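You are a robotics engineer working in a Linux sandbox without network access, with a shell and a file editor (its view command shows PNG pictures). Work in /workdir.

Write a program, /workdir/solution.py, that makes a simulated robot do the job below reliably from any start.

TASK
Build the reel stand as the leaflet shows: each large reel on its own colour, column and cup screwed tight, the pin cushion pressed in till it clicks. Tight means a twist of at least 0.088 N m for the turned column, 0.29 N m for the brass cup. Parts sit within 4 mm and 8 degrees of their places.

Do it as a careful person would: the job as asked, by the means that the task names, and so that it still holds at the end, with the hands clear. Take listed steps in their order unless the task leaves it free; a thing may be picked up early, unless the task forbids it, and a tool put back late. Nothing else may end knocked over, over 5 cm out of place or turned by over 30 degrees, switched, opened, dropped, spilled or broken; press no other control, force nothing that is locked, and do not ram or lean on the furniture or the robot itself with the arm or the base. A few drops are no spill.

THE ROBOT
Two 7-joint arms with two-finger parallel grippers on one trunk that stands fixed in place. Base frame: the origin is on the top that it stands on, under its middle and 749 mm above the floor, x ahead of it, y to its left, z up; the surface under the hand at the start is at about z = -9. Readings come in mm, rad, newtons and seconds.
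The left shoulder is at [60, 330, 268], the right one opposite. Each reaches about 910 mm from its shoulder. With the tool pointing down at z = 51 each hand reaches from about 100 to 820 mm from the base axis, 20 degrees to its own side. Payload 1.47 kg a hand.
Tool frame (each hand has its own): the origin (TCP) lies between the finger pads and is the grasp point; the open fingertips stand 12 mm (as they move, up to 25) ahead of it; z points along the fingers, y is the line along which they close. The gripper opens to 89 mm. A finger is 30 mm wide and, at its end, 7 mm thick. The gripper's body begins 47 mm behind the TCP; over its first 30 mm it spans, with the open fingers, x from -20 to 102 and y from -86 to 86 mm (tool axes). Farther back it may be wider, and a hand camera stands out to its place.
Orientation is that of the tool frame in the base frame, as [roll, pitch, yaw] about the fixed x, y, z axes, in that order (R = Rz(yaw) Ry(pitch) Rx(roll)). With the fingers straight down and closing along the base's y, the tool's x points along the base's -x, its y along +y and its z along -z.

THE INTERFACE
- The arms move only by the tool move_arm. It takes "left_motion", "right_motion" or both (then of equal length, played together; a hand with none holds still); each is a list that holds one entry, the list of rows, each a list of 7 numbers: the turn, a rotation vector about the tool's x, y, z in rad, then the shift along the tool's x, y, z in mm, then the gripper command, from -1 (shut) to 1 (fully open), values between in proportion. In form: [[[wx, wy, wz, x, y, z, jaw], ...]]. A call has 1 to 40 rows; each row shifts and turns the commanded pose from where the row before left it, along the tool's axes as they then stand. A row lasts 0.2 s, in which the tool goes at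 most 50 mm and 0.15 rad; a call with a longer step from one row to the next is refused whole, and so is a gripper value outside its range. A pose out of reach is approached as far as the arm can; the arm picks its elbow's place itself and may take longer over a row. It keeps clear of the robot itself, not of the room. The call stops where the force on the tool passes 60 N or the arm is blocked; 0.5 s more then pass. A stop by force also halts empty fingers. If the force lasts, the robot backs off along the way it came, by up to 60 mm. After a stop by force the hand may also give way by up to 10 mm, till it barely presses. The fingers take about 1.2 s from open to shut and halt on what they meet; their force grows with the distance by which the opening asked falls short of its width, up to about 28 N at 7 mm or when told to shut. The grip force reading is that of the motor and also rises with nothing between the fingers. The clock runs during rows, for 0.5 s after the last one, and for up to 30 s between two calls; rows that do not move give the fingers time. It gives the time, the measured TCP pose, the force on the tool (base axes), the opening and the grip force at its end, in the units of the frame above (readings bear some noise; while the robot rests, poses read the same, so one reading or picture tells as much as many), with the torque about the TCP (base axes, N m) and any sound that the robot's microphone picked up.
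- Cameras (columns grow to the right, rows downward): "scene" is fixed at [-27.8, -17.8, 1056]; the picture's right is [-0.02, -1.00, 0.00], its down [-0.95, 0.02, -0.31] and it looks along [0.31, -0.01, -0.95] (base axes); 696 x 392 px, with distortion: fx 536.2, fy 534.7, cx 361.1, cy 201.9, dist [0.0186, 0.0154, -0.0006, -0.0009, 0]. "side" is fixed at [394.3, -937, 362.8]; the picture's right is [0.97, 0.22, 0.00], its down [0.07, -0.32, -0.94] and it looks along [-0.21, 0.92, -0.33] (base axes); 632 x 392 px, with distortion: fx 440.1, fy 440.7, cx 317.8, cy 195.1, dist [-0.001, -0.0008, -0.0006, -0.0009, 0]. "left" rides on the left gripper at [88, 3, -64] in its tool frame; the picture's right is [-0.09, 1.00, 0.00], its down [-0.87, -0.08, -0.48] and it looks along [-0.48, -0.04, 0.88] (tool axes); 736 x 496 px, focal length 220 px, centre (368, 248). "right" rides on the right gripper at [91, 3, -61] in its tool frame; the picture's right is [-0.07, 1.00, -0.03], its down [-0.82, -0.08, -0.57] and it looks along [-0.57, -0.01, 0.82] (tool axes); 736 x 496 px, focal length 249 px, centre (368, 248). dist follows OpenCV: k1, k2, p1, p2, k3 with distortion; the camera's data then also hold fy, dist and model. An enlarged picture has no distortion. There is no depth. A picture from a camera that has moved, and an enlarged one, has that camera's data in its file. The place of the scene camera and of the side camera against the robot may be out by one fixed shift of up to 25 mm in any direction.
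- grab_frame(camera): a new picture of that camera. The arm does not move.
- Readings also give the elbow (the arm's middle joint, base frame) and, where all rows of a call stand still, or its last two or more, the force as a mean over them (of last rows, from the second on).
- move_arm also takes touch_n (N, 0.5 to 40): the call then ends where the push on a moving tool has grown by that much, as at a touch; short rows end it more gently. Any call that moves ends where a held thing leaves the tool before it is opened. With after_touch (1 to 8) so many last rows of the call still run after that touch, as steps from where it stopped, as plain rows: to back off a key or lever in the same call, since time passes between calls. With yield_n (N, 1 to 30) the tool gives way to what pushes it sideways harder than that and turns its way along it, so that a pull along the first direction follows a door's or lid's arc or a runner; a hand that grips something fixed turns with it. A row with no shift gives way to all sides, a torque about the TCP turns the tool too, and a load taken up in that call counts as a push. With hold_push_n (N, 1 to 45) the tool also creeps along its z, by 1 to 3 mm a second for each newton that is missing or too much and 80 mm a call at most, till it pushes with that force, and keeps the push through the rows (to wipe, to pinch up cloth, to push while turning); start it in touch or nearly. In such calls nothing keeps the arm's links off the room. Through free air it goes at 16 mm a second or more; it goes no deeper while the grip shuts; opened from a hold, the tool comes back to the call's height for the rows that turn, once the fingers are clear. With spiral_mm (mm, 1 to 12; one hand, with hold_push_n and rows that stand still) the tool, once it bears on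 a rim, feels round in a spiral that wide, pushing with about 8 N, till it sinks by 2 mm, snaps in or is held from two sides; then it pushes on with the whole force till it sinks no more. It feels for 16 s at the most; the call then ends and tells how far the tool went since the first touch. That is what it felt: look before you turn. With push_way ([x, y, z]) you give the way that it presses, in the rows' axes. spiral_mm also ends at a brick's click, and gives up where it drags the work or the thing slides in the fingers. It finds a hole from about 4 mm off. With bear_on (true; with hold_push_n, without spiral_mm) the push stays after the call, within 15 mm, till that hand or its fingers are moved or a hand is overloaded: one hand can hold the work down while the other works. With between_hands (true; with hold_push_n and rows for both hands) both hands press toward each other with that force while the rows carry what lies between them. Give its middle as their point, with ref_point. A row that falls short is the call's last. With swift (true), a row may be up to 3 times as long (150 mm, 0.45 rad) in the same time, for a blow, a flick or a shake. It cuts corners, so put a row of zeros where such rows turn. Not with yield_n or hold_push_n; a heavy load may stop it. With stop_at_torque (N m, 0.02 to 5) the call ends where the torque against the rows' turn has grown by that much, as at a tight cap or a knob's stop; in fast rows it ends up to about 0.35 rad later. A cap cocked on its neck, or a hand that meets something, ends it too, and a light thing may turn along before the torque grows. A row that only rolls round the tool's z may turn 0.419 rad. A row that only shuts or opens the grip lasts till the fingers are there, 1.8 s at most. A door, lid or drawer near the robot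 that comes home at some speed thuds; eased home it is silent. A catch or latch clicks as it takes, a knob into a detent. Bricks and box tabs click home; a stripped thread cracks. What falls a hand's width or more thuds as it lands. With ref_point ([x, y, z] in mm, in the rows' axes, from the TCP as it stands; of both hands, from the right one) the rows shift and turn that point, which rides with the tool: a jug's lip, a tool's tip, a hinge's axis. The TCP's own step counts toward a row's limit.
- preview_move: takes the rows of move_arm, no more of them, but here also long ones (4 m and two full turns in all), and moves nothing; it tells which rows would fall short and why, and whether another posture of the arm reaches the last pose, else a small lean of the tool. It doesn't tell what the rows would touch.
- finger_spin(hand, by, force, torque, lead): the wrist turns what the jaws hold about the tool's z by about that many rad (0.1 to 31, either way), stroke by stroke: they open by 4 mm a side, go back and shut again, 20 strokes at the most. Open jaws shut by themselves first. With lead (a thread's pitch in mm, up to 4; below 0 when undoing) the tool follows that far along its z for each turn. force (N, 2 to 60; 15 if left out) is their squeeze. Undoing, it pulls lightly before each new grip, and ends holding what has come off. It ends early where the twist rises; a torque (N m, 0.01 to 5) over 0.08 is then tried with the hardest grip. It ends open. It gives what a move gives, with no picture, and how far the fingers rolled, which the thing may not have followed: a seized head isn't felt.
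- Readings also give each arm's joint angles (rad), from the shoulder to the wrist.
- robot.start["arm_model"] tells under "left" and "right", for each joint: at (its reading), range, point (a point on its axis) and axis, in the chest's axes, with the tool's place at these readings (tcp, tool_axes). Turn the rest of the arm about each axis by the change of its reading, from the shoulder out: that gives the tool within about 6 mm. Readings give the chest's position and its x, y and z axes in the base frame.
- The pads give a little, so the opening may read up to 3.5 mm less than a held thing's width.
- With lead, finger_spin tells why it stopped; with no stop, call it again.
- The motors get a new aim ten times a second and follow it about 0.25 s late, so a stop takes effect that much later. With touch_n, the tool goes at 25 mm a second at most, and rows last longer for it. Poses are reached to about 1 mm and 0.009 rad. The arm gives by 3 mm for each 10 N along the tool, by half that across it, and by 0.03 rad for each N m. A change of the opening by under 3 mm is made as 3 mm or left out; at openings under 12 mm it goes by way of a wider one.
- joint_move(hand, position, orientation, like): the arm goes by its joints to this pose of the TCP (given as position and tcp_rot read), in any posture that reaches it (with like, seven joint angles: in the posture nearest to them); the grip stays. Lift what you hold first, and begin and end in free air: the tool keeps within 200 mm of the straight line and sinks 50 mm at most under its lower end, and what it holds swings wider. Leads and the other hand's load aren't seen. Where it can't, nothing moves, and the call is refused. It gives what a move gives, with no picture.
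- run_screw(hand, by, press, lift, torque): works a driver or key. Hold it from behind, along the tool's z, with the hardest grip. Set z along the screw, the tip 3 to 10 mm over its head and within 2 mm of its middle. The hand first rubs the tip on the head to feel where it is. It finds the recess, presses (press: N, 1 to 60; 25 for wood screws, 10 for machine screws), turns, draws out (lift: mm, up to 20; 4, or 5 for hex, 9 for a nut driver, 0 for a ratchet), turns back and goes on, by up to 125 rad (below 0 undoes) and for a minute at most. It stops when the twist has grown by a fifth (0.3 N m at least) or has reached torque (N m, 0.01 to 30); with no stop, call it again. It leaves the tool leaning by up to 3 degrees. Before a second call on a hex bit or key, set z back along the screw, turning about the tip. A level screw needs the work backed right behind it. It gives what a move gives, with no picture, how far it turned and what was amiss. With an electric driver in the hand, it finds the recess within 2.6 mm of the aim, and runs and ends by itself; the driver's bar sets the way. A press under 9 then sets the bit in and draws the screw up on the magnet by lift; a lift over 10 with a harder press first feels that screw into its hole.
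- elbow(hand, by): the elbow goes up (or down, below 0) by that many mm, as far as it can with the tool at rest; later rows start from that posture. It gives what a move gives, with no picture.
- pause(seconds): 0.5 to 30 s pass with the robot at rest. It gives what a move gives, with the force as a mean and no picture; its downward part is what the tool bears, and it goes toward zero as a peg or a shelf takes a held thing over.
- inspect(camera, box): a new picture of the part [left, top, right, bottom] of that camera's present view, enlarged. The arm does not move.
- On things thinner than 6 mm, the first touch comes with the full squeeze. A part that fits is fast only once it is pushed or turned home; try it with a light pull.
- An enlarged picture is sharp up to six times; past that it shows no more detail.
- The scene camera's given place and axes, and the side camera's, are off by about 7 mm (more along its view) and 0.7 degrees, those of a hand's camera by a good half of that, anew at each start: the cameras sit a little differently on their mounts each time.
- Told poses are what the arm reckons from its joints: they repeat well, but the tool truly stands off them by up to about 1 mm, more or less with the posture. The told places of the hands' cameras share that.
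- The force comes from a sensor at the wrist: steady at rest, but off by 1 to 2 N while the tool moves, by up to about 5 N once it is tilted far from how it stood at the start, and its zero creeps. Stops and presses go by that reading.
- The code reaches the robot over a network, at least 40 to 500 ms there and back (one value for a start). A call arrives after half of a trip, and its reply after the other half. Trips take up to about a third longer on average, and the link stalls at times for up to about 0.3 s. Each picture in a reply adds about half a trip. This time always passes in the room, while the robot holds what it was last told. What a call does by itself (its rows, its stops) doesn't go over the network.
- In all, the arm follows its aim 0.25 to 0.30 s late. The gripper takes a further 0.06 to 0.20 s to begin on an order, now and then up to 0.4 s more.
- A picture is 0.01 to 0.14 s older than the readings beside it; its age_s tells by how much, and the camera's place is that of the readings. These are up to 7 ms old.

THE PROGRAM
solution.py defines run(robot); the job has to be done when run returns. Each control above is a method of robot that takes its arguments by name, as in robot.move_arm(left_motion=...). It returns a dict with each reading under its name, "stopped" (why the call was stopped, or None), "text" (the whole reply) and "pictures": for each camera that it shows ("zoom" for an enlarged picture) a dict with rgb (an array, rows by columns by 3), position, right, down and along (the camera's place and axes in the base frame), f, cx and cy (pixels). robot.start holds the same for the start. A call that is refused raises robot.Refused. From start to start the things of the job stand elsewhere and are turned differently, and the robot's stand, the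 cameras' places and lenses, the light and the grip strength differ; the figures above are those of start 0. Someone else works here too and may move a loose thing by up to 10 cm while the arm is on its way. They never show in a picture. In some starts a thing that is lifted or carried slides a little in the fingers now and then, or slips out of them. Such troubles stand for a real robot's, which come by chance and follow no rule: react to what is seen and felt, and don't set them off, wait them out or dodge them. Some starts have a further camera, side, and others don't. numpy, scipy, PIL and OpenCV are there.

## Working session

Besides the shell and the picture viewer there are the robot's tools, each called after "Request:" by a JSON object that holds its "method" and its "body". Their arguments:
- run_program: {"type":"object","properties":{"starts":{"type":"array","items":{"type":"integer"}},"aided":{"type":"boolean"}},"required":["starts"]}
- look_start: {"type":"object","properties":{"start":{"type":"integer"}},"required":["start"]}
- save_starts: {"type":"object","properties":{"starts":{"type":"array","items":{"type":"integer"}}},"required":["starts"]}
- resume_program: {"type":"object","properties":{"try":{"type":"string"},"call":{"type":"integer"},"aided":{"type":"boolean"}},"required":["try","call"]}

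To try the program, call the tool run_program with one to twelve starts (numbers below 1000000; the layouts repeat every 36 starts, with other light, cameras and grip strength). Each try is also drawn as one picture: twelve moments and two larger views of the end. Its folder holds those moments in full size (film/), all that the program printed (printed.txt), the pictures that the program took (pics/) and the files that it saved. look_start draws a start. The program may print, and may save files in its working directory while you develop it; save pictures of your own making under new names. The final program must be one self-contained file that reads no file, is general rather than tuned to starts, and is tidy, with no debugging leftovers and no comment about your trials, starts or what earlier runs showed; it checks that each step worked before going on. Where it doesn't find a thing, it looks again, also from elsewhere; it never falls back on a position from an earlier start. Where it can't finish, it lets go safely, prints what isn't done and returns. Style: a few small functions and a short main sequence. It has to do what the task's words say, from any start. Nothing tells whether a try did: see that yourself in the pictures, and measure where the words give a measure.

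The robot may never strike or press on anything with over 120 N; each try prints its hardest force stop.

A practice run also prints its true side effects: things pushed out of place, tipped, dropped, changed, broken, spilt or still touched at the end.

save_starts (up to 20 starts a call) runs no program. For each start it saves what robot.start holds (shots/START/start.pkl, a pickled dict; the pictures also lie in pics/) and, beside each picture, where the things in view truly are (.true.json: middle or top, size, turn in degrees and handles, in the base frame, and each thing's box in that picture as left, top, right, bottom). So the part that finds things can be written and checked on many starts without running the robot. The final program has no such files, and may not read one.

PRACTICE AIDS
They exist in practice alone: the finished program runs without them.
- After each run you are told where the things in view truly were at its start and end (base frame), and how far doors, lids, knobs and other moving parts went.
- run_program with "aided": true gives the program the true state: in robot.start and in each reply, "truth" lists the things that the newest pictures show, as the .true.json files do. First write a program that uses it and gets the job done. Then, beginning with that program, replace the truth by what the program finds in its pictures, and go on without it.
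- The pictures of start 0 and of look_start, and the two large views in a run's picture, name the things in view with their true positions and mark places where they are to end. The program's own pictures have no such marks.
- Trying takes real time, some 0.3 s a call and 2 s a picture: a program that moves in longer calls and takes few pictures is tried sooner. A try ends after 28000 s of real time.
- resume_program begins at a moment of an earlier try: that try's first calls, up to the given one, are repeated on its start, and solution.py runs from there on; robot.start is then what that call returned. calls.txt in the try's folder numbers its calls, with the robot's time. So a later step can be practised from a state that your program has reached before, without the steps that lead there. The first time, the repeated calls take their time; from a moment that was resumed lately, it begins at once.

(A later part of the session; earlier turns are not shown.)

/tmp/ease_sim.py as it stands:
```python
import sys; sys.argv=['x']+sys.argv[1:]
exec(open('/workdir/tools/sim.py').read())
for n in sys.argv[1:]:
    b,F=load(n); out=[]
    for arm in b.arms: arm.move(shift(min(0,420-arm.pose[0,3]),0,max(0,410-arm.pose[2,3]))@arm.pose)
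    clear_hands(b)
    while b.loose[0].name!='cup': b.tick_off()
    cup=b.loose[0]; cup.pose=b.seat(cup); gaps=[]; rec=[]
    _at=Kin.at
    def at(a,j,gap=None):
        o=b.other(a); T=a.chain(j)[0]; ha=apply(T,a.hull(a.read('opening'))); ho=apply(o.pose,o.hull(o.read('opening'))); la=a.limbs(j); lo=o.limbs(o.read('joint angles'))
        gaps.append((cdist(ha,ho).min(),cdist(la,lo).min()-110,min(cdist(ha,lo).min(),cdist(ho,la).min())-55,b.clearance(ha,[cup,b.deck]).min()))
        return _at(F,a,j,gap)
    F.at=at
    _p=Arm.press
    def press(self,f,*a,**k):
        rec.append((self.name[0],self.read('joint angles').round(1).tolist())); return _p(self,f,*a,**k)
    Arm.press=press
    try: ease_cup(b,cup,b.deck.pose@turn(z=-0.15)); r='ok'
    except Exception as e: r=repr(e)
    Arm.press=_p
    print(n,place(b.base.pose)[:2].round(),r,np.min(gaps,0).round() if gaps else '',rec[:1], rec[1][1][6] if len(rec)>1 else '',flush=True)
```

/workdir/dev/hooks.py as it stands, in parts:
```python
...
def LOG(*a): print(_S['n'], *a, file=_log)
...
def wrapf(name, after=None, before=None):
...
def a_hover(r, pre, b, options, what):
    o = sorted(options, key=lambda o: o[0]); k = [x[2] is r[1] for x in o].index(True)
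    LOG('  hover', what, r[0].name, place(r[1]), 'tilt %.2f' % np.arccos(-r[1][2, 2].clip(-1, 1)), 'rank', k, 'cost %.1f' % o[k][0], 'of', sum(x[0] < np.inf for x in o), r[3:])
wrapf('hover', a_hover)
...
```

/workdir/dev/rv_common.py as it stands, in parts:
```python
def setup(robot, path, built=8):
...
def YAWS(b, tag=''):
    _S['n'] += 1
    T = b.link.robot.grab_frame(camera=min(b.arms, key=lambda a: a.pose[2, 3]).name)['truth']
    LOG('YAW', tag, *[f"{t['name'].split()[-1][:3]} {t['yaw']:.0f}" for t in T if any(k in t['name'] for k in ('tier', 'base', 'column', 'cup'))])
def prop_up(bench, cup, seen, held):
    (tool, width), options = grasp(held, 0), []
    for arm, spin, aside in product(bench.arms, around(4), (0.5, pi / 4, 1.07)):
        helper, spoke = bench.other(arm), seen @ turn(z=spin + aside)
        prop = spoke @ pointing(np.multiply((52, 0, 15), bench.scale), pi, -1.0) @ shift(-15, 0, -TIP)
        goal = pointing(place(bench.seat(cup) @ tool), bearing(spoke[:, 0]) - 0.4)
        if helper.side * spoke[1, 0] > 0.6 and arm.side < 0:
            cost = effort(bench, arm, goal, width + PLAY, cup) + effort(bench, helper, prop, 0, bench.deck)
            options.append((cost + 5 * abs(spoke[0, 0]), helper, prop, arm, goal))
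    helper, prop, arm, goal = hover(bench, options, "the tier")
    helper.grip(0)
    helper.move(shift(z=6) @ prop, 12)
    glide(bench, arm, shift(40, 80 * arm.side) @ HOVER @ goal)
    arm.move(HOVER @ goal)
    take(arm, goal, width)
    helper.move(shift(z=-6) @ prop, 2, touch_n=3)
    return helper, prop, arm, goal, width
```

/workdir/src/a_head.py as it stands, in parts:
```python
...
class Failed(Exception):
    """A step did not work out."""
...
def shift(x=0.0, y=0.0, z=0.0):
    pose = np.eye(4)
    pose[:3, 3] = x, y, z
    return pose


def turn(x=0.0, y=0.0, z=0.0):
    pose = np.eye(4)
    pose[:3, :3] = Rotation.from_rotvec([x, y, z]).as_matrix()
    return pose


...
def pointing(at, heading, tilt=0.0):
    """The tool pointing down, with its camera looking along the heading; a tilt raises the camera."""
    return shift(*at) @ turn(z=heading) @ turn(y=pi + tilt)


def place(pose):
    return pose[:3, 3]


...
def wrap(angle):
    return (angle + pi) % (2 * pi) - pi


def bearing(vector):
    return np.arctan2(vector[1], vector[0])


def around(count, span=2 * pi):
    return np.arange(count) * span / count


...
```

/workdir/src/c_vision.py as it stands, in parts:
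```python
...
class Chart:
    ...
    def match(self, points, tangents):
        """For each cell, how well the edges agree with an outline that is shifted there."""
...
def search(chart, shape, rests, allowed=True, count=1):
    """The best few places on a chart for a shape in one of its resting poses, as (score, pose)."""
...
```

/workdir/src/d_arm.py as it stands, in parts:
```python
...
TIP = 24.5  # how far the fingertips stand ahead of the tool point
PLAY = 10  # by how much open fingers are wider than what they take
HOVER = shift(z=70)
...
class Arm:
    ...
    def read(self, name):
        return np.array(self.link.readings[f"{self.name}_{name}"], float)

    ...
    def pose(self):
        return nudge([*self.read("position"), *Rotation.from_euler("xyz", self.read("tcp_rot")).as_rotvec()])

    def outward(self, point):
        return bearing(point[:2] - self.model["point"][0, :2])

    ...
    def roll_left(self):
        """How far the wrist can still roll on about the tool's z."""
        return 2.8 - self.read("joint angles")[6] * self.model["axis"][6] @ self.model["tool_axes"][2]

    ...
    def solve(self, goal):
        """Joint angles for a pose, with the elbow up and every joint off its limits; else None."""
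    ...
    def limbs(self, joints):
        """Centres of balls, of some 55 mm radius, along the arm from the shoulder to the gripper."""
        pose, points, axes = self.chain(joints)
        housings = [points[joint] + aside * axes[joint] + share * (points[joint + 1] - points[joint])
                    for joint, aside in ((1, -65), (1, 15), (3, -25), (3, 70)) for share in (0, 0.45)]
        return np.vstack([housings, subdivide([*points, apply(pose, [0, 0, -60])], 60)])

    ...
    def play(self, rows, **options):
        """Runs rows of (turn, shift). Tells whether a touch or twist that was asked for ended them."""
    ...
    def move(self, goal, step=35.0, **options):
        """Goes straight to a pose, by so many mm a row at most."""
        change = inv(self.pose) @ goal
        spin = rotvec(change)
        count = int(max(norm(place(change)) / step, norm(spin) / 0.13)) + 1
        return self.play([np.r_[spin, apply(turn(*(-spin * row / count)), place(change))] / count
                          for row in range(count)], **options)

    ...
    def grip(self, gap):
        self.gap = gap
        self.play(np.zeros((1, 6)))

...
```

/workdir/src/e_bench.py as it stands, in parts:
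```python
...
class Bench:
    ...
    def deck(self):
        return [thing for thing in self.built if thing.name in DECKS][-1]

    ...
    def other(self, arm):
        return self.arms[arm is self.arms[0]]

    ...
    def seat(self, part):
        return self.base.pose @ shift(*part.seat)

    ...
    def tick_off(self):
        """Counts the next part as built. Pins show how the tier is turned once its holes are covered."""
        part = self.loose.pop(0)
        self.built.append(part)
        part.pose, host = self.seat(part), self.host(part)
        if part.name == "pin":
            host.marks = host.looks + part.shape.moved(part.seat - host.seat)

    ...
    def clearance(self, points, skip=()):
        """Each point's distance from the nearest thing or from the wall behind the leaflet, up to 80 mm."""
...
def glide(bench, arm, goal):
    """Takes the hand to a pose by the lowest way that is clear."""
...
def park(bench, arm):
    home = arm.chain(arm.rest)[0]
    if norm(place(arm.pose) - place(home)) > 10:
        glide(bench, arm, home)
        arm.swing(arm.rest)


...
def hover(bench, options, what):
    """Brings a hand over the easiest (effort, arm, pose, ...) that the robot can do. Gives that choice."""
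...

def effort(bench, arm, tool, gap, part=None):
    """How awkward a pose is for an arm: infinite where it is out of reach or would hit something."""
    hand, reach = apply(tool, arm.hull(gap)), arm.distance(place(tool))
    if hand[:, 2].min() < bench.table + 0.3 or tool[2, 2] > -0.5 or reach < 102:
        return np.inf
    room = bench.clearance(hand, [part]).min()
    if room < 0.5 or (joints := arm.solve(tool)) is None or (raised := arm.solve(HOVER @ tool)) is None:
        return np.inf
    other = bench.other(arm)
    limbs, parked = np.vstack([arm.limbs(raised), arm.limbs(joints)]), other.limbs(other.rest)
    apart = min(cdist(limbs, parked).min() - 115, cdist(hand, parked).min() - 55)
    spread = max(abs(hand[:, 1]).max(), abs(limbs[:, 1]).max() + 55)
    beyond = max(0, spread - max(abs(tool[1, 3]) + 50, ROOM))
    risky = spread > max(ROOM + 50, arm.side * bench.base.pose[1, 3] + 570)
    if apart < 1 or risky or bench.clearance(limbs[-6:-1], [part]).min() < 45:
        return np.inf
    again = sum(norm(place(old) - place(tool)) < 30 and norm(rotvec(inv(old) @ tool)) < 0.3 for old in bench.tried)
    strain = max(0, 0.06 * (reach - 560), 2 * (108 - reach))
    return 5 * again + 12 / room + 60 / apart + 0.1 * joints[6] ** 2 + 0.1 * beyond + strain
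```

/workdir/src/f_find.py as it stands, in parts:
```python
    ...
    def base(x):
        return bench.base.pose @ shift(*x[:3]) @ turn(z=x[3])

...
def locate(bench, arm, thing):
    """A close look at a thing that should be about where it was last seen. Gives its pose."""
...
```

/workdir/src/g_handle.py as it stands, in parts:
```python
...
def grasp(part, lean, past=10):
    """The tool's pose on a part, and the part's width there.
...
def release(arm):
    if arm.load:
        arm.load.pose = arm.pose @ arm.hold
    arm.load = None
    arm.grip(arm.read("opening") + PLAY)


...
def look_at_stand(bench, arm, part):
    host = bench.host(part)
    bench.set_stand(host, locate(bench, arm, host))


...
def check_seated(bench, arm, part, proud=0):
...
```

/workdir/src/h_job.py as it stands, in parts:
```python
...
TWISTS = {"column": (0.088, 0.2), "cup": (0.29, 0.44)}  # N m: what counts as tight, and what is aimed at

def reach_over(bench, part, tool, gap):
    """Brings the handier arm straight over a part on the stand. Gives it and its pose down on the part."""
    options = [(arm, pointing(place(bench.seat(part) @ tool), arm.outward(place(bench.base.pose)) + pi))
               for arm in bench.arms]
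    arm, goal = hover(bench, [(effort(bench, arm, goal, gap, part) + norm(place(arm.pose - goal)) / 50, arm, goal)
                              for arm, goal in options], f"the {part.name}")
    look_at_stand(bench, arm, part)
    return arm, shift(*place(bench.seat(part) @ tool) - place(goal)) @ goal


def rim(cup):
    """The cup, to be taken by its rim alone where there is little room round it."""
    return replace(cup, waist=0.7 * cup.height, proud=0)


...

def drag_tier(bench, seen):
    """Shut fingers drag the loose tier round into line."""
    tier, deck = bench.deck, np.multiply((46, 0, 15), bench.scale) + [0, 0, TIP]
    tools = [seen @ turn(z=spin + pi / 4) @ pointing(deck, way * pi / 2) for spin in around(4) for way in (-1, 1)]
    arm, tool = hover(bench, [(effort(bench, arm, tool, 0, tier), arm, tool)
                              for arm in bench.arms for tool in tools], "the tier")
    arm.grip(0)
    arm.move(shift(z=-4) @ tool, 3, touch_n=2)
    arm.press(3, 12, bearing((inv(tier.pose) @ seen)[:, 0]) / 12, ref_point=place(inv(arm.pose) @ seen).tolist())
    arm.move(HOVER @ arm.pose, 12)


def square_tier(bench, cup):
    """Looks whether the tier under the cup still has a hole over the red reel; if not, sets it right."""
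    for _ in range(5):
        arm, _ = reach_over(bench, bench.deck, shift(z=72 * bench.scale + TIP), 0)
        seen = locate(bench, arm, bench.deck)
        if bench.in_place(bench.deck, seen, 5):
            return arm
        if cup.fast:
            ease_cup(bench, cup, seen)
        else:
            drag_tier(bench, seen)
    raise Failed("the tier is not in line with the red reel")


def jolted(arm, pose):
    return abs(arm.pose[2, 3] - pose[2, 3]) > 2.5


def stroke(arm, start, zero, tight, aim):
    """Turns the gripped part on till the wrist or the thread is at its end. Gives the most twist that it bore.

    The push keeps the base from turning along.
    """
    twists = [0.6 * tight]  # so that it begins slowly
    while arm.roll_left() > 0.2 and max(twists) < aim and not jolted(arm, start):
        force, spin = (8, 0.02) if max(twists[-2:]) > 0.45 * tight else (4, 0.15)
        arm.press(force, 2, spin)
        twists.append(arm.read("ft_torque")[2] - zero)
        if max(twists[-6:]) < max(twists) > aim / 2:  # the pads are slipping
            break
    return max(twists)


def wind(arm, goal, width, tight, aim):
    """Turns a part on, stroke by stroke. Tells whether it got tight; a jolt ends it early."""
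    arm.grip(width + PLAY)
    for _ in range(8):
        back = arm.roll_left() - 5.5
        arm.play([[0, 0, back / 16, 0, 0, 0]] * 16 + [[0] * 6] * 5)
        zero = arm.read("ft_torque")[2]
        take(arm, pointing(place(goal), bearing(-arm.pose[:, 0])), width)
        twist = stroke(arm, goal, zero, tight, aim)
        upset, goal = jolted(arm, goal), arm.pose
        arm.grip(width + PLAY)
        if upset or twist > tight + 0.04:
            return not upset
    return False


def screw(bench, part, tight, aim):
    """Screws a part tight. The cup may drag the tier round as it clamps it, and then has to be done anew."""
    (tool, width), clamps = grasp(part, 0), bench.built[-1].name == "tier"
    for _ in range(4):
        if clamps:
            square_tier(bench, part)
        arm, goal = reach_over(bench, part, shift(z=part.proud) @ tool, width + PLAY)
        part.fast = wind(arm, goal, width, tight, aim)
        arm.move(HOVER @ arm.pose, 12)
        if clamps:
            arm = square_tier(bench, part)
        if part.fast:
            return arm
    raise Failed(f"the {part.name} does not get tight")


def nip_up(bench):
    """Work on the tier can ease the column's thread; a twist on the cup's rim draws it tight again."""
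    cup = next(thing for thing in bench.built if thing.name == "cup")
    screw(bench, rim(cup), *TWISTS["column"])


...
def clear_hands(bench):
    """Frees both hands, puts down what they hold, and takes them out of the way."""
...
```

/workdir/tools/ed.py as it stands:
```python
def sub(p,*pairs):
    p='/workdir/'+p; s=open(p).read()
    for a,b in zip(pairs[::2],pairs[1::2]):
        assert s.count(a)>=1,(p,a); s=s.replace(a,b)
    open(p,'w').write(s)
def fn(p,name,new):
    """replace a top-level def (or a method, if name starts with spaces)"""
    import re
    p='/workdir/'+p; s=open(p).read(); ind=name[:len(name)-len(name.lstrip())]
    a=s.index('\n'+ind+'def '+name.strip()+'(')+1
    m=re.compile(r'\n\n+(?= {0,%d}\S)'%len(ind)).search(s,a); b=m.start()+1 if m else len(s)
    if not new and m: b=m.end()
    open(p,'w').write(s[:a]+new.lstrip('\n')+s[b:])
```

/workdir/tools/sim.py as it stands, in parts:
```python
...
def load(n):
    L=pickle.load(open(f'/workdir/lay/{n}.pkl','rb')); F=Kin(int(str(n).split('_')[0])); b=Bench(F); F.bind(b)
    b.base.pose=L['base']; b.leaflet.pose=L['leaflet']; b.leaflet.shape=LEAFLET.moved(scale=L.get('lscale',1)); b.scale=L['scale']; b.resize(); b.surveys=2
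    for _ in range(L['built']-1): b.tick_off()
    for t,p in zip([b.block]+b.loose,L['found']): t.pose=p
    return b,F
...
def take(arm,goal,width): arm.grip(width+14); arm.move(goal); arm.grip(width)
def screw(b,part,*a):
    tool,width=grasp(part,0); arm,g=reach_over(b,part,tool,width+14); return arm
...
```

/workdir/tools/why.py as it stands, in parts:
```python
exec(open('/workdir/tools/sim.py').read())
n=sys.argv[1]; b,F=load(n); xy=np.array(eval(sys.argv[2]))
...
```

```bash
cd /workdir; sed 's/   */ /g' runs/063_start24/log.txt | grep -v '^ \[' | cut -c1-110
```

```text
6 hover the tier left [267.8 -89.7 171.9] tilt 0.00 rank 0 cost 2.7 of 2 ()
7 locate base l q 0.80 at [268.6 -88.5 -3.3] moved [0.8 1.2] -0.1
8 locate tier l q 0.94 at [268.6 -87.8 80.4] moved [-0. 0.7] -12.2
11 hover the tier left [267.6 -26.9 120.2] tilt 1.00 rank 0 cost 2.8 of 1 (array([[ -0.4, -0.9, 0. , 268.6],
20 took 40.8 of 40.9 off [-0.1 0.2 -0.7]
21 l p [267.6, -27.1, 121.0] j7 0.775 F [-0.1, 0.1, 0.7] Tz -0.01 o 0.0 g 22.5 touch
22 l p [269.0, -28.2, 120.7] j7 0.747 F [-5.6, 6.5, 23.5] Tz -0.07 o 0.0 g 22.1 
23 YAW bas -106 tie 63 col -103
24 r p [268.7, -88.2, 145.5] j7 2.217 F [-1.8, -0.9, 5.5] Tz -0.28 o 40.8 g 27.3 
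25 r p [268.7, -88.2, 145.5] j7 2.178 F [0.4, 1.1, 0.0] Tz -0.43 o 40.8 g 26.9 
26 YAW bas -106 tie 64 col -101
27 r p [268.7, -88.0, 145.4] j7 2.131 F [0.1, 0.7, 2.1] Tz -0.37 o 40.8 g 27.0 
28 r p [268.7, -88.0, 145.1] j7 2.089 F [0.1, 0.5, 2.6] Tz -0.32 o 40.8 g 26.1 
29 r p [268.6, -88.2, 145.1] j7 2.046 F [0.5, 0.7, 0.2] Tz -0.28 o 40.4 g 25.8 
30 YAW bas -106 tie 66 col -100
31 r p [268.7, -87.4, 145.0] j7 1.997 F [-0.4, 1.0, 2.2] Tz -0.16 o 40.0 g 24.5 
32 r p [268.4, -88.1, 144.9] j7 1.963 F [-0.2, 1.1, 2.9] Tz -0.34 o 39.6 g 24.3 
33 r p [268.4, -88.3, 144.9] j7 1.922 F [-0.3, 1.1, 2.8] Tz -0.45 o 39.6 g 24.2 
34 YAW bas -106 tie 66 col -99
35 r p [268.4, -88.5, 144.9] j7 1.88 F [0.5, 0.5, 2.9] Tz -0.46 o 39.6 g 24.2 
36 r p [268.5, -88.5, 144.9] j7 1.836 F [-0.6, 0.1, 3.4] Tz -0.45 o 39.6 g 24.0 
37 r p [268.5, -88.6, 144.9] j7 1.792 F [-1.1, 0.8, 3.1] Tz -0.47 o 39.6 g 24.2 
38 YAW bas -106 tie 74 col -92
39 r p [268.5, -88.6, 144.9] j7 1.749 F [-0.3, 0.2, 2.8] Tz -0.43 o 39.6 g 24.1 
40 r p [268.5, -88.6, 144.9] j7 1.707 F [-0.2, 0.3, 2.9] Tz -0.45 o 39.6 g 23.9 
41 r p [268.6, -88.6, 144.9] j7 1.665 F [-0.2, 0.6, 2.8] Tz -0.44 o 39.6 g 23.9 
42 YAW bas -106 tie 82 col -84
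44 YAW lifted bas -106 tie 80 col -86
45 r p [268.5, -88.6, 144.5] j7 1.567 F [0.0, -0.3, 3.1] Tz -0.21 o 39.6 g 24.5 
46 r p [268.5, -88.6, 144.4] j7 1.48 F [-0.8, -0.2, 3.7] Tz -0.18 o 39.6 g 24.2 
47 r p [268.5, -88.6, 144.4] j7 1.396 F [-0.3, 0.2, 3.1] Tz -0.08 o 39.6 g 24.1 
48 YAW bas -106 tie 84 col -82
49 r p [268.4, -88.5, 144.2] j7 1.47 F [-1.1, -1.1, 5.3] Tz 0.12 o 39.6 g 23.2 
50 r p [268.5, -88.5, 144.0] j7 1.562 F [-0.9, -2.0, 5.6] Tz 0.15 o 39.6 g 24.1 
51 r p [268.4, -88.5, 143.7] j7 1.649 F [-0.4, 0.1, 3.0] Tz 0.14 o 39.6 g 24.5 
52 r p [268.6, -88.5, 143.1] j7 1.735 F [0.4, -0.9, 3.7] Tz 0.24 o 39.6 g 23.9 
53 YAW bas -106 tie 75 col -91
```

```bash
cd /workdir; cat > /tmp/pinch_sim.py <<'EOF'
import sys; sys.argv=['x']+sys.argv[1:]
exec(open('/workdir/tools/sim.py').read())
import inspect
src=open('/workdir/src/e_bench.py').read(); src=src[src.index('def effort'):].replace('tool[2, 2] > -0.5 or ','')
exec(src)
for n in sys.argv[1:]:
    b,F=load(n); out=[]
    for arm in b.arms: arm.move(shift(min(0,420-arm.pose[0,3]),0,max(0,410-arm.pose[2,3]))@arm.pose)
    clear_hands(b)
    while b.loose[0].name!='cup': b.tick_off()
    cup=b.loose[0]; cup.pose=b.seat(cup); O=[]
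    for arm,spin,roll in product(b.arms,around(24),(-pi/2,pi/2)):
        T=pointing(place(b.deck.pose)+[0,0,7.5*b.scale],spin,-pi/2)@shift(z=-61*b.scale+16-TIP)@turn(z=roll)
        c=effort(b,arm,T,25,b.deck)+effort(b,arm,T@shift(z=-30),25,b.deck)
        if c<np.inf:
            j=arm.solve(T); O.append((round(c,1),arm.name[0],round(np.degrees(wrap(spin))),int(np.sign(roll)),j.round(1).tolist(),round(arm.limbs(j)[:,2].min()-b.table),round(b.clearance(arm.limbs(j)[-8:],[b.deck]).min())))
    print(n,place(b.base.pose)[:2].round(),len(O),min(O) if O else '',flush=True)
EOF
tools/mk; export OMP_NUM_THREADS=1 OPENBLAS_NUM_THREADS=1; ls lay | grep -v _ | sed 's/.pkl//' | xargs -P2 -n6 python3 /tmp/pinch_sim.py 2>&1 | sed 's/np.float64//' | sort -n
```

```text
1517 /workdir/solution.py
0 [266.  66.] 20 ((2.4), 'r', 90, 1, [0.3, 0.4, 0.0, 2.8, 1.9, 1.6, 1.5], 104, 67)
1 [262.  64.] 22 ((2.7), 'l', -150, 1, [0.2, 0.8, 0.0, 1.9, 0.8, 1.9, -1.2], 97, 55)
2 [378. 119.] 30 ((3.1), 'r', 30, 1, [0.7, 0.6, 0.6, 2.6, -2.5, 1.8, 1.3], 94, 70)
3 [309.  -5.] 20 ((2.6), 'l', -120, 1, [0.1, 0.7, 0.0, 2.2, 1.2, 1.7, -1.3], 98, 64)
4 [183. 133.] 32 ((2.6), 'r', 135, -1, [0.6, 0.7, 0.0, 2.2, 1.4, 1.6, -1.3], 100, 69)
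5 [284.  54.] 20 ((2.6), 'l', -150, 1, [0.2, 0.8, 0.0, 1.8, 0.8, 2.0, -1.2], 97, 58)
6 [303.  24.] 26 ((2.4), 'r', 135, -1, [0.2, 0.8, 0.0, 1.9, 1.1, 1.8, -1.2], 99, 62)
7 [ 315. -105.] 30 ((2.6), 'l', -120, 1, [0.4, 0.7, 0.0, 2.1, 1.4, 1.6, -1.2], 97, 65)
8 [308. -29.] 26 ((2.7), 'l', -105, 1, [0.2, 0.5, 0.0, 2.5, 1.5, 1.6, -1.4], 96, 66)
9 [258.  39.] 22 ((3.0), 'r', 90, 1, [0.3, 0.4, 0.0, 2.8, 1.8, 1.6, 1.5], 93, 61)
10 [314.  69.] 32 ((2.9), 'l', -150, 1, [0.2, 0.9, 0.0, 1.6, 0.8, 2.0, -1.2], 94, 54)
11 [304.  23.] 28 ((2.9), 'l', -135, 1, [0.2, 0.8, 0.0, 1.9, 1.0, 1.8, -1.2], 92, 69)
12 [278. 112.] 32 ((2.4), 'r', 105, -1, [0.4, 0.5, 0.0, 2.5, 1.7, 1.5, -1.4], 104, 55)
13 [289.  93.] 24 ((2.8), 'r', 135, -1, [0.4, 0.8, 0.0, 1.9, 1.2, 1.7, -1.1], 95, 47)
14 [288. -28.] 28 ((2.5), 'l', -135, 1, [0.3, 0.8, 0.0, 2.0, 1.1, 1.8, -1.2], 100, 59)
15 [348.  56.] 30 ((2.8), 'r', 90, -1, [0.2, 0.5, 0.0, 2.6, 1.8, 1.5, -1.5], 96, 66)
16 [254. -68.] 25 ((2.5), 'l', -120, 1, [0.3, 0.6, 0.0, 2.3, 1.4, 1.6, -1.3], 100, 67)
17 [329.  18.] 24 ((2.5), 'r', 105, -1, [0.1, 0.6, 0.0, 2.4, 1.4, 1.6, -1.4], 99, 68)
18 [245. 176.] 27 ((2.7), 'r', 120, -1, [0.6, 0.6, 0.0, 2.2, 1.6, 1.5, -1.3], 99, 58)
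19 [216.  42.] 28 ((2.3), 'r', 150, -1, [0.4, 0.8, 0.0, 1.9, 1.0, 1.8, -1.2], 102, 62)
20 [193. 145.] 23 ((3.3), 'r', 135, -1, [0.6, 0.7, 0.0, 2.1, 1.4, 1.6, -1.3], 91, 49)
21 [309. -30.] 24 ((2.2), 'l', -120, 1, [0.2, 0.6, 0.0, 2.2, 1.2, 1.7, -1.3], 104, 62)
22 [272. -41.] 24 ((2.3), 'l', -165, 1, [0.5, 1.1, 0.0, 1.3, 0.9, 2.1, -1.0], 101, 70)
23 [318.   6.] 24 ((2.7), 'l', -135, 1, [0.2, 0.8, 0.0, 1.9, 1.0, 1.8, -1.2], 97, 56)
24 [269. -90.] 24 ((3.1), 'l', -135, 1, [0.4, 0.8, 0.0, 2.0, 1.2, 1.7, -1.2], 91, 62)
25 [313.  11.] 18 ((2.4), 'r', 120, -1, [0.1, 0.6, 0.0, 2.2, 1.2, 1.7, -1.3], 105, 52)
26 [295.  87.] 32 ((3.0), 'l', -15, 1, [1.0, 0.7, 0.8, 2.9, -1.6, 2.1, -1.4], 93, 59)
27 [255. 122.] 33 ((2.4), 'r', 135, -1, [0.5, 0.7, 0.0, 2.0, 1.3, 1.7, -1.2], 102, 51)
28 [270.  60.] 22 ((2.7), 'l', -150, 1, [0.2, 0.8, 0.0, 1.8, 0.8, 1.9, -1.2], 101, 52)
29 [274.  70.] 26 ((2.7), 'l', -165, 1, [0.3, 0.9, 0.0, 1.6, 0.7, 2.1, -1.2], 97, 57)
31 [253.  21.] 18 ((3.0), 'l', -135, 1, [0.2, 0.7, 0.0, 2.1, 1.0, 1.8, -1.3], 92, 68)
32 [278. 171.] 39 ((2.6), 'r', 135, -1, [0.5, 0.9, 0.0, 1.8, 1.4, 1.7, -1.1], 97, 59)
33 [271. -73.] 26 ((2.7), 'l', -135, 1, [0.4, 0.7, 0.0, 2.0, 1.2, 1.7, -1.2], 96, 59)
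34 [319. 165.] 38 ((2.6), 'r', 45, 1, [0.6, 0.6, 0.7, 2.7, -2.7, 1.7, 1.3], 103, 62)
35 [296.   9.] 16 ((2.7), 'r', 105, -1, [0.1, 0.5, 0.0, 2.5, 1.4, 1.6, -1.4], 98, 49)
```

```bash
cd /workdir; python3 - <<'EOF'
exec(open('/workdir/tools/ed.py').read())
s=open('src/h_job.py').read()
a=s.index('def rim(cup)'); b=s.index('def drag_tier')
s=s[:a]+'''def pinch_tier(bench, seen, helpers):
    """One of these arms takes the tier by its edge, with a level hand. Gives that arm."""
    tier, thickness, back = bench.deck, 15 * bench.scale, shift(z=-45)
    edge = pointing((0, 0, thickness / 2), 0, -pi / 2) @ shift(z=-45 * bench.scale - TIP)
    tools = [seen @ turn(z=spin) @ edge @ turn(z=way * pi / 2) for spin in around(24) for way in (-1, 1)]
    helper, near, tool = hover(bench, [
        (sum(effort(bench, arm, pose, thickness + PLAY, tier) for pose in (tool, tool @ back)), arm, tool @ back, tool)
        for arm in helpers for tool in tools if arm.side * tool[1, 2] < -0.5], "the tier's edge")
    helper.grip(thickness + PLAY)
    helper.move(near, 12)
    take(helper, tool, thickness)
    return helper


def ease_cup(bench, cup, seen):
    """Turns the cup back while the other hand holds the tier, so that the column does not come undone instead."""
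    tool, width = grasp(cup, 0)
    goals = {arm: over(bench, arm, cup, tool) for arm in bench.arms}
    helper = pinch_tier(bench, seen, [bench.other(arm) for arm, goal in goals.items()
                                      if effort(bench, arm, goal, width + PLAY, cup) < np.inf])
    arm = bench.other(helper)
    try:
        glide(bench, arm, HOVER @ goals[arm])
        for _ in range(2):
            regrip(arm, goals[arm], width, 0.7)
            arm.press(2, 40, -0.1)
        cup.fast = False
    finally:
        release(helper)
        helper.move(helper.pose @ shift(z=-45), 12)
    release(arm)
    arm.move(HOVER @ arm.pose, 12)


'''+s[b:]
open('src/h_job.py','w').write(s)
fn('src/h_job.py','reach_over','''def over(bench, arm, part, tool):
    return pointing(place(bench.seat(part) @ tool), arm.outward(place(bench.base.pose)) + pi)


def reach_over(bench, part, tool, gap):
    """Brings the handier arm straight over a part on the stand. Gives it and its pose down on the part."""
    goals = {arm: over(bench, arm, part, tool) for arm in bench.arms}
    arm, _ = hover(bench, [(effort(bench, arm, goal, gap, part) + norm(place(arm.pose - goal)) / 50, arm, goal)
                           for arm, goal in goals.items()], f"the {part.name}")
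    look_at_stand(bench, arm, part)
    return arm, over(bench, arm, part, tool)


def regrip(arm, goal, width, roll):
    """Opens, rolls the wrist to so far from its end, and takes hold. Gives the twist that the free hand read."""
    arm.grip(width + PLAY)
    arm.play([[0, 0, (arm.roll_left() - roll) / 16, 0, 0, 0]] * 16 + [[0] * 6] * 5)
    zero = arm.read("ft_torque")[2]
    take(arm, pointing(place(goal), bearing(-arm.pose[:, 0])), width)
    return zero
''')
fn('src/h_job.py','wind','''def wind(arm, goal, width, tight, aim):
    """Turns a part on, stroke by stroke. Tells whether it got tight; a jolt ends it early."""
    for _ in range(8):
        twist = stroke(arm, goal, regrip(arm, goal, width, 5.5), tight, aim)
        upset, goal = jolted(arm, goal), arm.pose
        if upset or twist > tight + 0.04:
            return not upset
    return False
''')
sub('src/h_job.py','''        part.fast = wind(arm, goal, width, tight, aim)
''','''        part.fast = wind(arm, goal, width, tight, aim)
        arm.grip(width + PLAY)
''','screw(bench, rim(cup), ','screw(bench, replace(cup, waist=0.7 * cup.height, proud=0), ',
'twists = [0.6 * tight]','twists = [0.7 * tight]','> 0.45 * tight else','> 0.65 * tight else')
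sub('src/e_bench.py','''def effort(bench, arm, tool, gap, part=None):''','''def effort(bench, arm, tool, gap, part=None, steep=0.5):''','tool[2, 2] > -0.5','-tool[2, 2] < steep')
sub('src/h_job.py','''    helper, near, tool = hover(bench, [
        (sum(effort(bench, arm, pose, thickness + PLAY, tier) for pose in (tool, tool @ back)), arm, tool @ back, tool)
        for arm in helpers for tool in tools if arm.side * tool[1, 2] < -0.5], "the tier's edge")
''','''    ways = [(arm, tool @ back, tool) for arm in helpers for tool in tools if arm.side * tool[1, 2] < -0.5]
    costs = [sum(effort(bench, arm, pose, thickness + PLAY, tier, -1) for pose in poses) for arm, *poses in ways]
    helper, near, tool = hover(bench, [(cost, *way) for cost, way in zip(costs, ways)], "the tier's edge")
''')
EOF
tools/mk; export OMP_NUM_THREADS=1 OPENBLAS_NUM_THREADS=1; sed -i 's/,rec\[:1\], rec\[1\]\[1\]\[6\] if len(rec)>1 else ..,flush/,[x[0] for x in rec[:1]],flush/' /tmp/ease_sim.py; sed -i 's/^def screw(b,part,\*a):/def regrip(arm,goal,width,roll): take(arm,goal,width)\n&/' tools/sim.py; sed -i 's/; return _p(self,f,\*a,\*\*k)//' /tmp/ease_sim.py; ls lay | grep -v _ | sed 's/.pkl//' | xargs -P2 -n6 python3 /tmp/ease_sim.py 2>&1 | sort -n | sed 's/\. */ /g' | paste - - -
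```

```text
1524 /workdir/solution.py
0 [266 66 ] ok [32 70 59 10 ] ['r']	1 [262 64 ] ok [36 66 60 8 ] ['l']	2 [378 119 ] ok [21 64 41 7 ] ['l']
3 [309 -5 ] ok [34 67 29 8 ] ['l']	4 [183 133 ] ok [36 68 61 9 ] ['l']	5 [284 54 ] ok [28 66 53 8 ] ['r']
6 [303 24 ] ok [38 68 60 8 ] ['l']	7 [ 315 -105 ] ok [30 66 57 8 ] ['r']	8 [308 -29 ] ok [22 66 43 8 ] ['r']
9 [258 39 ] ok [29 64 57 7 ] ['l']	10 [314 69 ] ok [22 64 46 7 ] ['l']	11 [304 23 ] ok [29 64 56 7 ] ['r']
12 [278 112 ] ok [30 71 56 10 ] ['l']	13 [289 93 ] ok [21 65 42 7 ] ['l']	14 [288 -28 ] ok [38 68 61 9 ] ['r']
15 [348 56 ] ok [24 66 48 8 ] ['l']	16 [254 -68 ] ok [35 68 61 9 ] ['r']	17 [329 18 ] ok [36 68 61 9 ] ['r']
18 [245 176 ] ok [28 67 54 8 ] ['l']	19 [216 42 ] ok [29 69 55 9 ] ['r']	20 [193 145 ] ok [29 62 57 6 ] ['l']
21 [309 -30 ] ok [36 70 63 10 ] ['r']	22 [272 -41 ] ok [34 69 62 9 ] ['r']	23 [318 6 ] ok [30 66 52 8 ] ['r']
24 [269 -90 ] ok [33 63 57 6 ] ['r']	25 [313 11 ] ok [34 71 61 10 ] ['l']	26 [295 87 ] ok [31 64 53 7 ] ['l']
27 [255 122 ] ok [27 69 52 9 ] ['l']	28 [270 60 ] ok [31 69 58 9 ] ['l']	29 [274 70 ] ok [33 66 42 8 ] ['l']
31 [253 21 ] ok [28 63 55 6 ] ['r']	32 [278 171 ] ok [34 66 60 8 ] ['l']	33 [271 -73 ] ok [35 66 59 8 ] ['r']
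34 [319 165 ] ok [32 70 59 10 ] ['l']	35 [296 9 ] ok [26 67 51 8 ] ['l']	
```

```bash
cd /workdir; python3 - <<'EOF'
s=open('dev/rv_common.py').read(); open('dev/rv_common.py','w').write(s[:s.index('def prop_up')]+'''wrapf('ease_cup', lambda r, pre, b, *a: YAWS(b, 'eased'))
wrapf('drag_tier', lambda r, pre, b, *a: YAWS(b, 'dragged'))
wrapf('pinch_tier', lambda r, pre, b, *a: (LOG('pinched F', r.read('force'), r.read('ft_torque').tolist()), YAWS(b, 'pinched')))
wrapf('wind', lambda r, pre, *a: YAWS(_S['bench'], 'wound'))
''')
EOF
sed -i "s/'of', sum(x\[0\] < np.inf for x in o), r\[3:\])/'of', sum(x[0] < np.inf for x in o), r[3:4])/" dev/hooks.py
cat > dev/rv.py <<'EOF'

def run(robot):
    b, cup = setup(robot, '061_start24/sv2.pkl'); cup.fast = True
    _e = ease_cup; n = []
    def once(*a):
        if n: raise KeyError('second ease')
        n.append(1); _e(*a)
    globals()['ease_cup'] = once
    check_seated(b, screw(b, cup, *TWISTS['cup']), cup); YAWS(b, 'end')
EOF
tools/mk dev/hooks.py dev/rv_common.py dev/rv.py
```

```text
1643 /workdir/solution.py
```

Request:
{"method": "resume_program", "body": {"try": "061_start24", "call": 672, "aided": true}}

```text
start 24: the program ran to its end; ended at 1508 s after 131 calls; force stops 0; side effects: none; picture: runs/064_start24/film.png
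truly, at the start (base frame, mm): reel stand base middle [268.0, -90.0, 22.0], turned -105.0 degrees; large red reel middle [380.0, -39.0, 18.0], turned 65.0 degrees; large yellow reel middle [284.0, -459.0, 18.0], turned 99.0 degrees; large green reel middle [448.0, 104.0, 18.0], turned -127.0 degrees; large blue reel middle [284.0, -348.0, 18.0], turned -135.0 degrees; large pink reel middle [272.0, 167.0, 18.0], turned 154.0 degrees; upper tier middle [24.0, -161.0, 10.0], turned -34.0 degrees; brass pin middle [361.0, -275.0, 22.0], turned -58.0 degrees; small white reel middle [139.0, 115.0, 11.0], turned -10.0 degrees; brass pin middle [361.0, -308.0, 22.0], turned 12.0 degrees; small white reel middle [221.0, 67.0, 11.0], turned 119.0 degrees; brass pin middle [361.0, -342.0, 22.0], turned 50.0 degrees; small white reel middle [133.0, -463.0, 11.0], turned 3.0 degrees; brass pin middle [362.0, -376.0, 22.0], turned 36.0 degrees; small white reel middle [240.0, -297.0, 11.0], turned 1.0 degrees; turned column middle [248.0, 283.0, 11.0], turned 175.0 degrees
truly, at the end (base frame, mm): reel stand base middle [269.0, -88.0, 22.0], turned -106.0 degrees; large red reel middle [215.0, -73.0, 35.0], turned 44.0 degrees; large yellow reel middle [239.0, -135.0, 35.0], turned 62.0 degrees; large green reel middle [304.0, -132.0, 35.0], turned 20.0 degrees; large blue reel middle [322.0, -70.0, 35.0], turned -63.0 degrees; large pink reel middle [267.0, -32.0, 35.0], turned 117.0 degrees; upper tier middle [268.0, -88.0, 94.0], turned 72.0 degrees; brass pin middle [361.0, -275.0, 22.0], turned -58.0 degrees; small white reel middle [139.0, 115.0, 11.0], turned -10.0 degrees; brass pin middle [361.0, -308.0, 22.0], turned 12.0 degrees; small white reel middle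 [221.0, 67.0, 11.0], turned 119.0 degrees; brass pin middle [361.0, -342.0, 22.0], turned 50.0 degrees; small white reel middle [133.0, -463.0, 11.0], turned 3.0 degrees; brass pin middle [362.0, -376.0, 22.0], turned 36.0 degrees; small white reel middle [240.0, -297.0, 11.0], turned 1.0 degrees; turned column middle [269.0, -88.0, 65.0], turned -103.0 degrees
```

```bash
cd /workdir; cat > tools/short <<'EOF'
#!/usr/bin/env python3
import sys,re
run=[]
def flush():
    global run
    if len(run)>3: print('   Tz', *[round(100*float(re.search(r'Tz (\S+)',l)[1])) for l in run])
    else:
        for l in run: print(l)
    run=[]
for l in sys.stdin:
    l=re.sub(' +',' ',l.rstrip())[:125]
    if re.match(r'\d+ [lr] p ',l): run.append(l)
    else: flush(); print(l)
flush()
EOF
chmod +x tools/short; tools/short < runs/064_start24/log.txt
```

```text
6 hover the tier left [267.8 -89.7 171.9] tilt 0.00 rank 0 cost 2.7 of 2 ()
7 locate base l q 0.78 at [268.6 -88.5 -3.3] moved [0.8 1.2] -0.1
8 locate tier l q 0.94 at [268.6 -87.8 80.4] moved [-0. 0.7] -12.2
11 hover the tier's edge left [344.1 -6. 87.4] tilt 1.57 rank 0 cost 2.6 of 16 ()
17 took 14.0 of 14.0 off [-0.9 0.6 -0.5]
17 pinched F [0.5 0.4 3. ] [0.0, 0.2, -0.12]
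18 YAW pinched bas -106 tie 63 col -103
26 took 40.0 of 40.9 off [ 0.2 0.3 -0.2]
27 r p [268.3, -88.8, 145.8] j7 -1.709 F [-0.4, -0.8, 2.8] Tz -0.03 o 40.0 g 27.8
33 took 40.8 of 40.9 off [0.3 0.1 0.3]
34 r p [268.6, -88.7, 145.4] j7 -1.833 F [-1.8, -1.0, 1.4] Tz -0.02 o 40.8 g 27.7
39 YAW eased bas -106 tie 63 col -103
46 hover the tier right [268.6 -88.5 171.9] tilt 0.00 rank 0 cost 2.0 of 2 ()
47 locate base r q 0.74 at [268.8 -89.2 -3.3] moved [ 0.2 -0.7] -0.2
48 locate tier r q 0.94 at [268.5 -89. 80.4] moved [-0.3 0.2] -11.9
51 hover the tier right [ 281.3 -129.8 118.9] tilt 0.00 rank 0 cost 2.8 of 14 ()
53 r p [281.6, -129.0, 117.7] j7 -0.155 F [0.3, 0.0, 0.4] Tz 0.0 o 0.0 g 23.0 touch
54 r p [288.7, -125.7, 117.5] j7 -0.333 F [-0.7, -1.0, 3.4] Tz 0.03 o 0.0 g 22.7
56 YAW dragged bas -106 tie 73 col -103
59 hover the tier right [268.8 -89.2 171.9] tilt 0.00 rank 0 cost 7.1 of 2 ()
60 locate base r q 0.57 at [268.7 -89.5 -3.3] moved [-0.1 -0.3] 0.0
61 locate tier r q 0.95 at [268.2 -88.9 80.4] moved [-0.5 0.6] -1.9
64 hover the cup right [268.7 -89.5 148.9] tilt 0.00 rank 0 cost 12.8 of 2 ()
65 locate tier r q 0.92 at [268.1 -88.8 80.4] moved [-0.6 0.7] -1.9
71 took 40.4 of 40.9 off [-0.2 0.1 0.3]
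   Tz 2 2 1 2 1 2 2 2 1 2 1 1 2 1 1 2 1 1 2 1 1
92 stroke twist 0.20299999999999999
98 took 40.8 of 40.9 off [ 0.2 0.1 -0.1]
   Tz 0 1 2 1 1 2 1 13 41 37 33 25 22 43 46
113 stroke twist 0.46
114 YAW wound bas -106 tie 72 col -103
125 hover the tier left [268.1 -88.8 171.9] tilt 0.00 rank 0 cost 16.7 of 2 ()
126 locate base l q 0.77 at [269.3 -88.4 -3.3] moved [1.2 0.4] 1.9
127 locate tier l q 0.94 at [269. -87.9 80.4] moved [-0.3 0.5] -2.1
127 done screw
128 locate tier l q 0.94 at [268.9 -87.9 80.4] moved [-0.3 0.5] -2.4
130 seated cup q 0.93 [ -0.8 0.6 1.2 -10.3] TRUE upper tier d [ -0.9 -0.1 -26.4] tilt 0
131 YAW end bas -106 tie 72 col -103
```

```bash
cd /workdir; python3 - <<'EOF'
exec(open('/workdir/tools/ed.py').read())
sub('src/h_job.py','''    try:
        glide(bench, arm, HOVER @ goals[arm])
        for _ in range(2):
            regrip(arm, goals[arm], width, 0.7)
            arm.press(2, 40, -0.1)
        cup.fast = False
    finally:
        release(helper)
        helper.move(helper.pose @ shift(z=-45), 12)
    release(arm)
    arm.move(HOVER @ arm.pose, 12)
''','''    glide(bench, arm, HOVER @ goals[arm])
    for _ in range(2):
        regrip(arm, goals[arm], width, 0.7)
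        arm.press(2, 40, -0.1)
    cup.fast = False
    release(arm)
    arm.move(HOVER @ arm.pose, 12)
    park(bench, arm)
    release(helper)
    helper.move(helper.pose @ shift(z=-45), 12)
    helper.move(HOVER @ helper.pose)
''')
fn('src/h_job.py','square_tier','''def square_tier(bench, cup):
    """Looks whether the tier under the cup still has a hole over the red reel; if not, sets it right."""
    tier = bench.deck
    for attempt in range(6):
        arm, _ = reach_over(bench, tier, shift(z=72 * bench.scale + TIP), 0)
        seen = locate(bench, arm, tier)
        skew = bearing((inv(tier.pose) @ seen)[:, 0])
        if abs(skew) < (0.065 if cup.fast else 0.04):
            return arm
        if cup.fast or attempt == 3:
            ease_cup(bench, cup, seen)
        else:
            drag_tier(bench, seen, skew)
    raise Failed("the tier is not in line with the red reel")
''')
sub('src/h_job.py','def drag_tier(bench, seen):','def drag_tier(bench, seen, skew):','bearing((inv(tier.pose) @ seen)[:, 0]) / 12','skew / 12')
EOF
tools/mk; export OMP_NUM_THREADS=1 OPENBLAS_NUM_THREADS=1; sed -i "s/turn(z=-0.15)); r='ok'/turn(z=-0.15)); reach_over(b,b.deck,shift(z=96),0); r='ok %d'%max(F.ext[n0:])/; s/gaps=\[\]; rec/n0=len(F.ext); gaps=[]; rec/" /tmp/ease_sim.py; ls lay | grep -v _ | sed 's/.pkl//' | xargs -P2 -n6 python3 /tmp/ease_sim.py 2>&1 | sort -n | sed 's/\. */ /g; s/ \[[-0-9 ]*\] ok//' | paste - - - -
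```

```text
1526 /workdir/solution.py
0 457 [32 70 59 10 ] ['r']	1 453 [36 66 60 8 ] ['l']	2 453 [21 64 41 7 ] ['l']	3 453 [34 67 29 8 ] ['l']
4 453 [36 68 61 9 ] ['l']	5 455 [28 66 53 8 ] ['r']	6 453 [38 68 60 8 ] ['l']	7 453 [30 66 57 8 ] ['r']
8 453 [22 66 43 8 ] ['r']	9 453 [29 64 57 7 ] ['l']	10 453 [22 64 46 7 ] ['l']	11 455 [29 64 56 7 ] ['r']
12 453 [30 71 56 10 ] ['l']	13 453 [21 65 42 7 ] ['l']	14 454 [38 68 61 9 ] ['r']	15 453 [24 66 48 8 ] ['l']
16 453 [35 68 61 9 ] ['r']	17 457 [36 68 61 9 ] ['r']	18 453 [28 67 54 8 ] ['l']	19 454 [29 69 55 9 ] ['r']
20 453 [29 62 57 6 ] ['l']	21 455 [36 70 63 10 ] ['r']	22 453 [34 69 62 9 ] ['r']	23 454 [30 66 52 8 ] ['r']
24 453 [33 63 57 6 ] ['r']	25 453 [34 71 61 10 ] ['l']	26 453 [31 64 53 7 ] ['l']	27 453 [27 69 52 9 ] ['l']
28 453 [31 69 58 9 ] ['l']	29 453 [33 66 42 8 ] ['l']	31 454 [28 63 55 6 ] ['r']	32 453 [34 66 60 8 ] ['l']
33 453 [35 66 59 8 ] ['r']	34 453 [32 70 59 10 ] ['l']	35 453 [26 67 51 8 ] ['l']	
```

```bash
cd /workdir; sed -n '/PART tier/,/PART cup/p' runs/061_start24/log.txt | sed 's/   */ /g' | cut -c1-170 | tail -n +13 | head -24; echo; for r in runs/0[3-6]*_start{24,60,204,312}; do [ -f $r/log.txt ] && (echo $r; sed -n '/PART tier/,/PART cup/p' $r/log.txt | grep -E "hover|FAILED in glide" | sed 's/   */ /g' | cut -c1-130| head -6); done; sed -n 415,433p runs/061_start24/calls.txt | tr '\n' ';'
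```

```text
439 done clear_hands
470 survey base [267.7 -89.4 164.6] block [ 361 -325 6]; tier [ 25 -161 10]; cup [334 109 11]; pin [ 361 -275 22]; pin [ 361 -309 22]; pin [ 362 -342 22]; pin [ 362 -376 
470 done make_room
481 ['left hand would fall short: row 1 (row 1: the arm would meet the other arm; short by 29.0 mm and 0.052 rad; no clear posture reaches the last pose fro']
481 FAILED in glide the arm would fall short left [ 24.6 -161.5 107.5] [ 0. 0. -1.]
485 ['left hand would fall short: row 1 (row 1: the arm would meet the other arm; short by 30.0 mm and 0.07 rad; no clear posture reaches the last pose from']
485 FAILED in glide the arm would fall short left [ 24.6 -161.5 107.5] [ 0. 0. -1.]
492 ['left hand would fall short: row 1 (row 1: the arm would meet the other arm; short by 66.0 mm and 0.122 rad; no clear posture reaches the last pose fro']
492 FAILED in glide the arm would fall short left [ 24.6 -161.5 107.5] [ 0. 0. -1.]
498 ['left hand would fall short: row 1 (row 1: the arm would meet the other arm; short by 51.0 mm and 0.105 rad; no clear posture reaches the last pose fro']
498 FAILED in glide the arm would fall short left [ 24.6 -161.5 107.5] [ 0. 0. -1.]
504 ['left hand would fall short: row 1 (row 1: the arm would meet the other arm; short by 73.0 mm and 0.157 rad; no clear posture reaches the last pose fro']
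504 FAILED in glide the arm would fall short left [ 24.6 -161.5 107.5] [ 0. -0. -1.]
509 hover the tier left [ 24.6 -161.5 37.5] tilt 0.00 rank 5 cost 3.1 of 297 (0,)
510 locate tier l q 0.92 at [ 24.7 -160.8 -3.3] moved [0.1 0.6] -0.5
514 took 25.2 of 26.0 off [-0.3 -0.2 -0.7]
521 hover the tier's place left [267.7 -89.2 121.9] tilt 0.00 rank 0 cost 1.2 of 4 ()
522 hold tier TRUE upper tier d [-0.1 -0.3 0.6] tilt 0 x [-0. -1. 0.]
523 locate base l q 0.77 at [267.8 -88.8 -3.3] moved [0.1 0.6] 0.4
526 l p [268.2, -89.2, 122.5] j7 -0.312 F [-0.4, 0.2, -0.1] Tz 0.0 o 25.2 g 28.2 touch
528 inserted [ 0.1 -0.9 0.6]
529 locate base l q 0.74 at [268.1 -89. -3.3] moved [ 0.3 -0.2] 0.0
531 seated tier q 0.96 [-0. -0.1 -0.2 0. ] TRUE upper tier d [-0.1 -0. 0.5] tilt 0
532 YAWS [('reel ', [268.0, -89.0, 22.0], -105.0), ('upper', [268.0, -89.0, 94.0], 75.0), ('turne', [268.0, -89.0, 65.0], -103.0)]

runs/061_start24
418 FAILED in glide the arm would fall short left [ 24.7 -161.7 107.5] [ 0. 0. -1.]
427 FAILED in glide the arm would fall short left [ 24.7 -161.7 107.5] [ 0. 0. -1.]
430 FAILED in glide the arm would fall short left [ 24.7 -161.7 107.5] [ 0. 0. -1.]
432 FAILED in glide stopped (left hand): the arm was blocked (arm near the other arm); the commanded pose is now the measured one 
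432 FAILED in hover stopped (left hand): the arm was blocked (arm near the other arm); the commanded pose is now the measured one 
481 FAILED in glide the arm would fall short left [ 24.6 -161.5 107.5] [ 0. 0. -1.]
runs/062_start24
runs/063_start24
runs/064_start24
runs/051_start312
382 FAILED in glide the arm would fall short left [ 24.2 -162.1 108. ] [ 0. 0. -1.]
386 hover the tier left [ 24.2 -162.1 38. ] tilt 0.00 rank 2 cost 3.0 of 293 (0,)
397 hover the tier's place left [268.4 -89.3 122.5] tilt 0.00 rank 0 cost 1.2 of 3 ()
415 820.7 s move_arm;416 822.4 s joint_move;417 823.3 s preview_move;418 824.9 s joint_move;419 827.2 s joint_move;420 828.4 s move_arm;421 828.8 s preview_move;422 830.1 s move_arm;423 832.1 s joint_move;424 834.2 s joint_move;425 835.0 s preview_move;426 836.6 s joint_move;427 837.5 s preview_move;428 839.3 s joint_move;429 840.8 s joint_move;430 842.4 s move_arm;431 844.0 s move_arm;432 846.2 s move_arm;433 847.5 s joint_move;
```

```bash
cd /workdir; cat > dev/skew.py <<'EOF'
_sq = square_tier
def square_tier(b, cup):
    _S['sq'] = _S.get('sq', 0) + 1
    if _S['sq'] > 7: raise KeyError('too many')
    arm = _sq(b, cup)
    if _S['sq'] == 1: drag_tier(b, b.deck.pose, 0.2)
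    return arm
_ap = add_part
def add_part(b, p):
    if p.name == 'pin': YAWS(b, 'end'); raise Failed('enough')
    return _ap(b, p)
EOF
tools/mk dev/hooks.py dev/rv_common.py dev/skew.py
```

```text
1647 /workdir/solution.py
```

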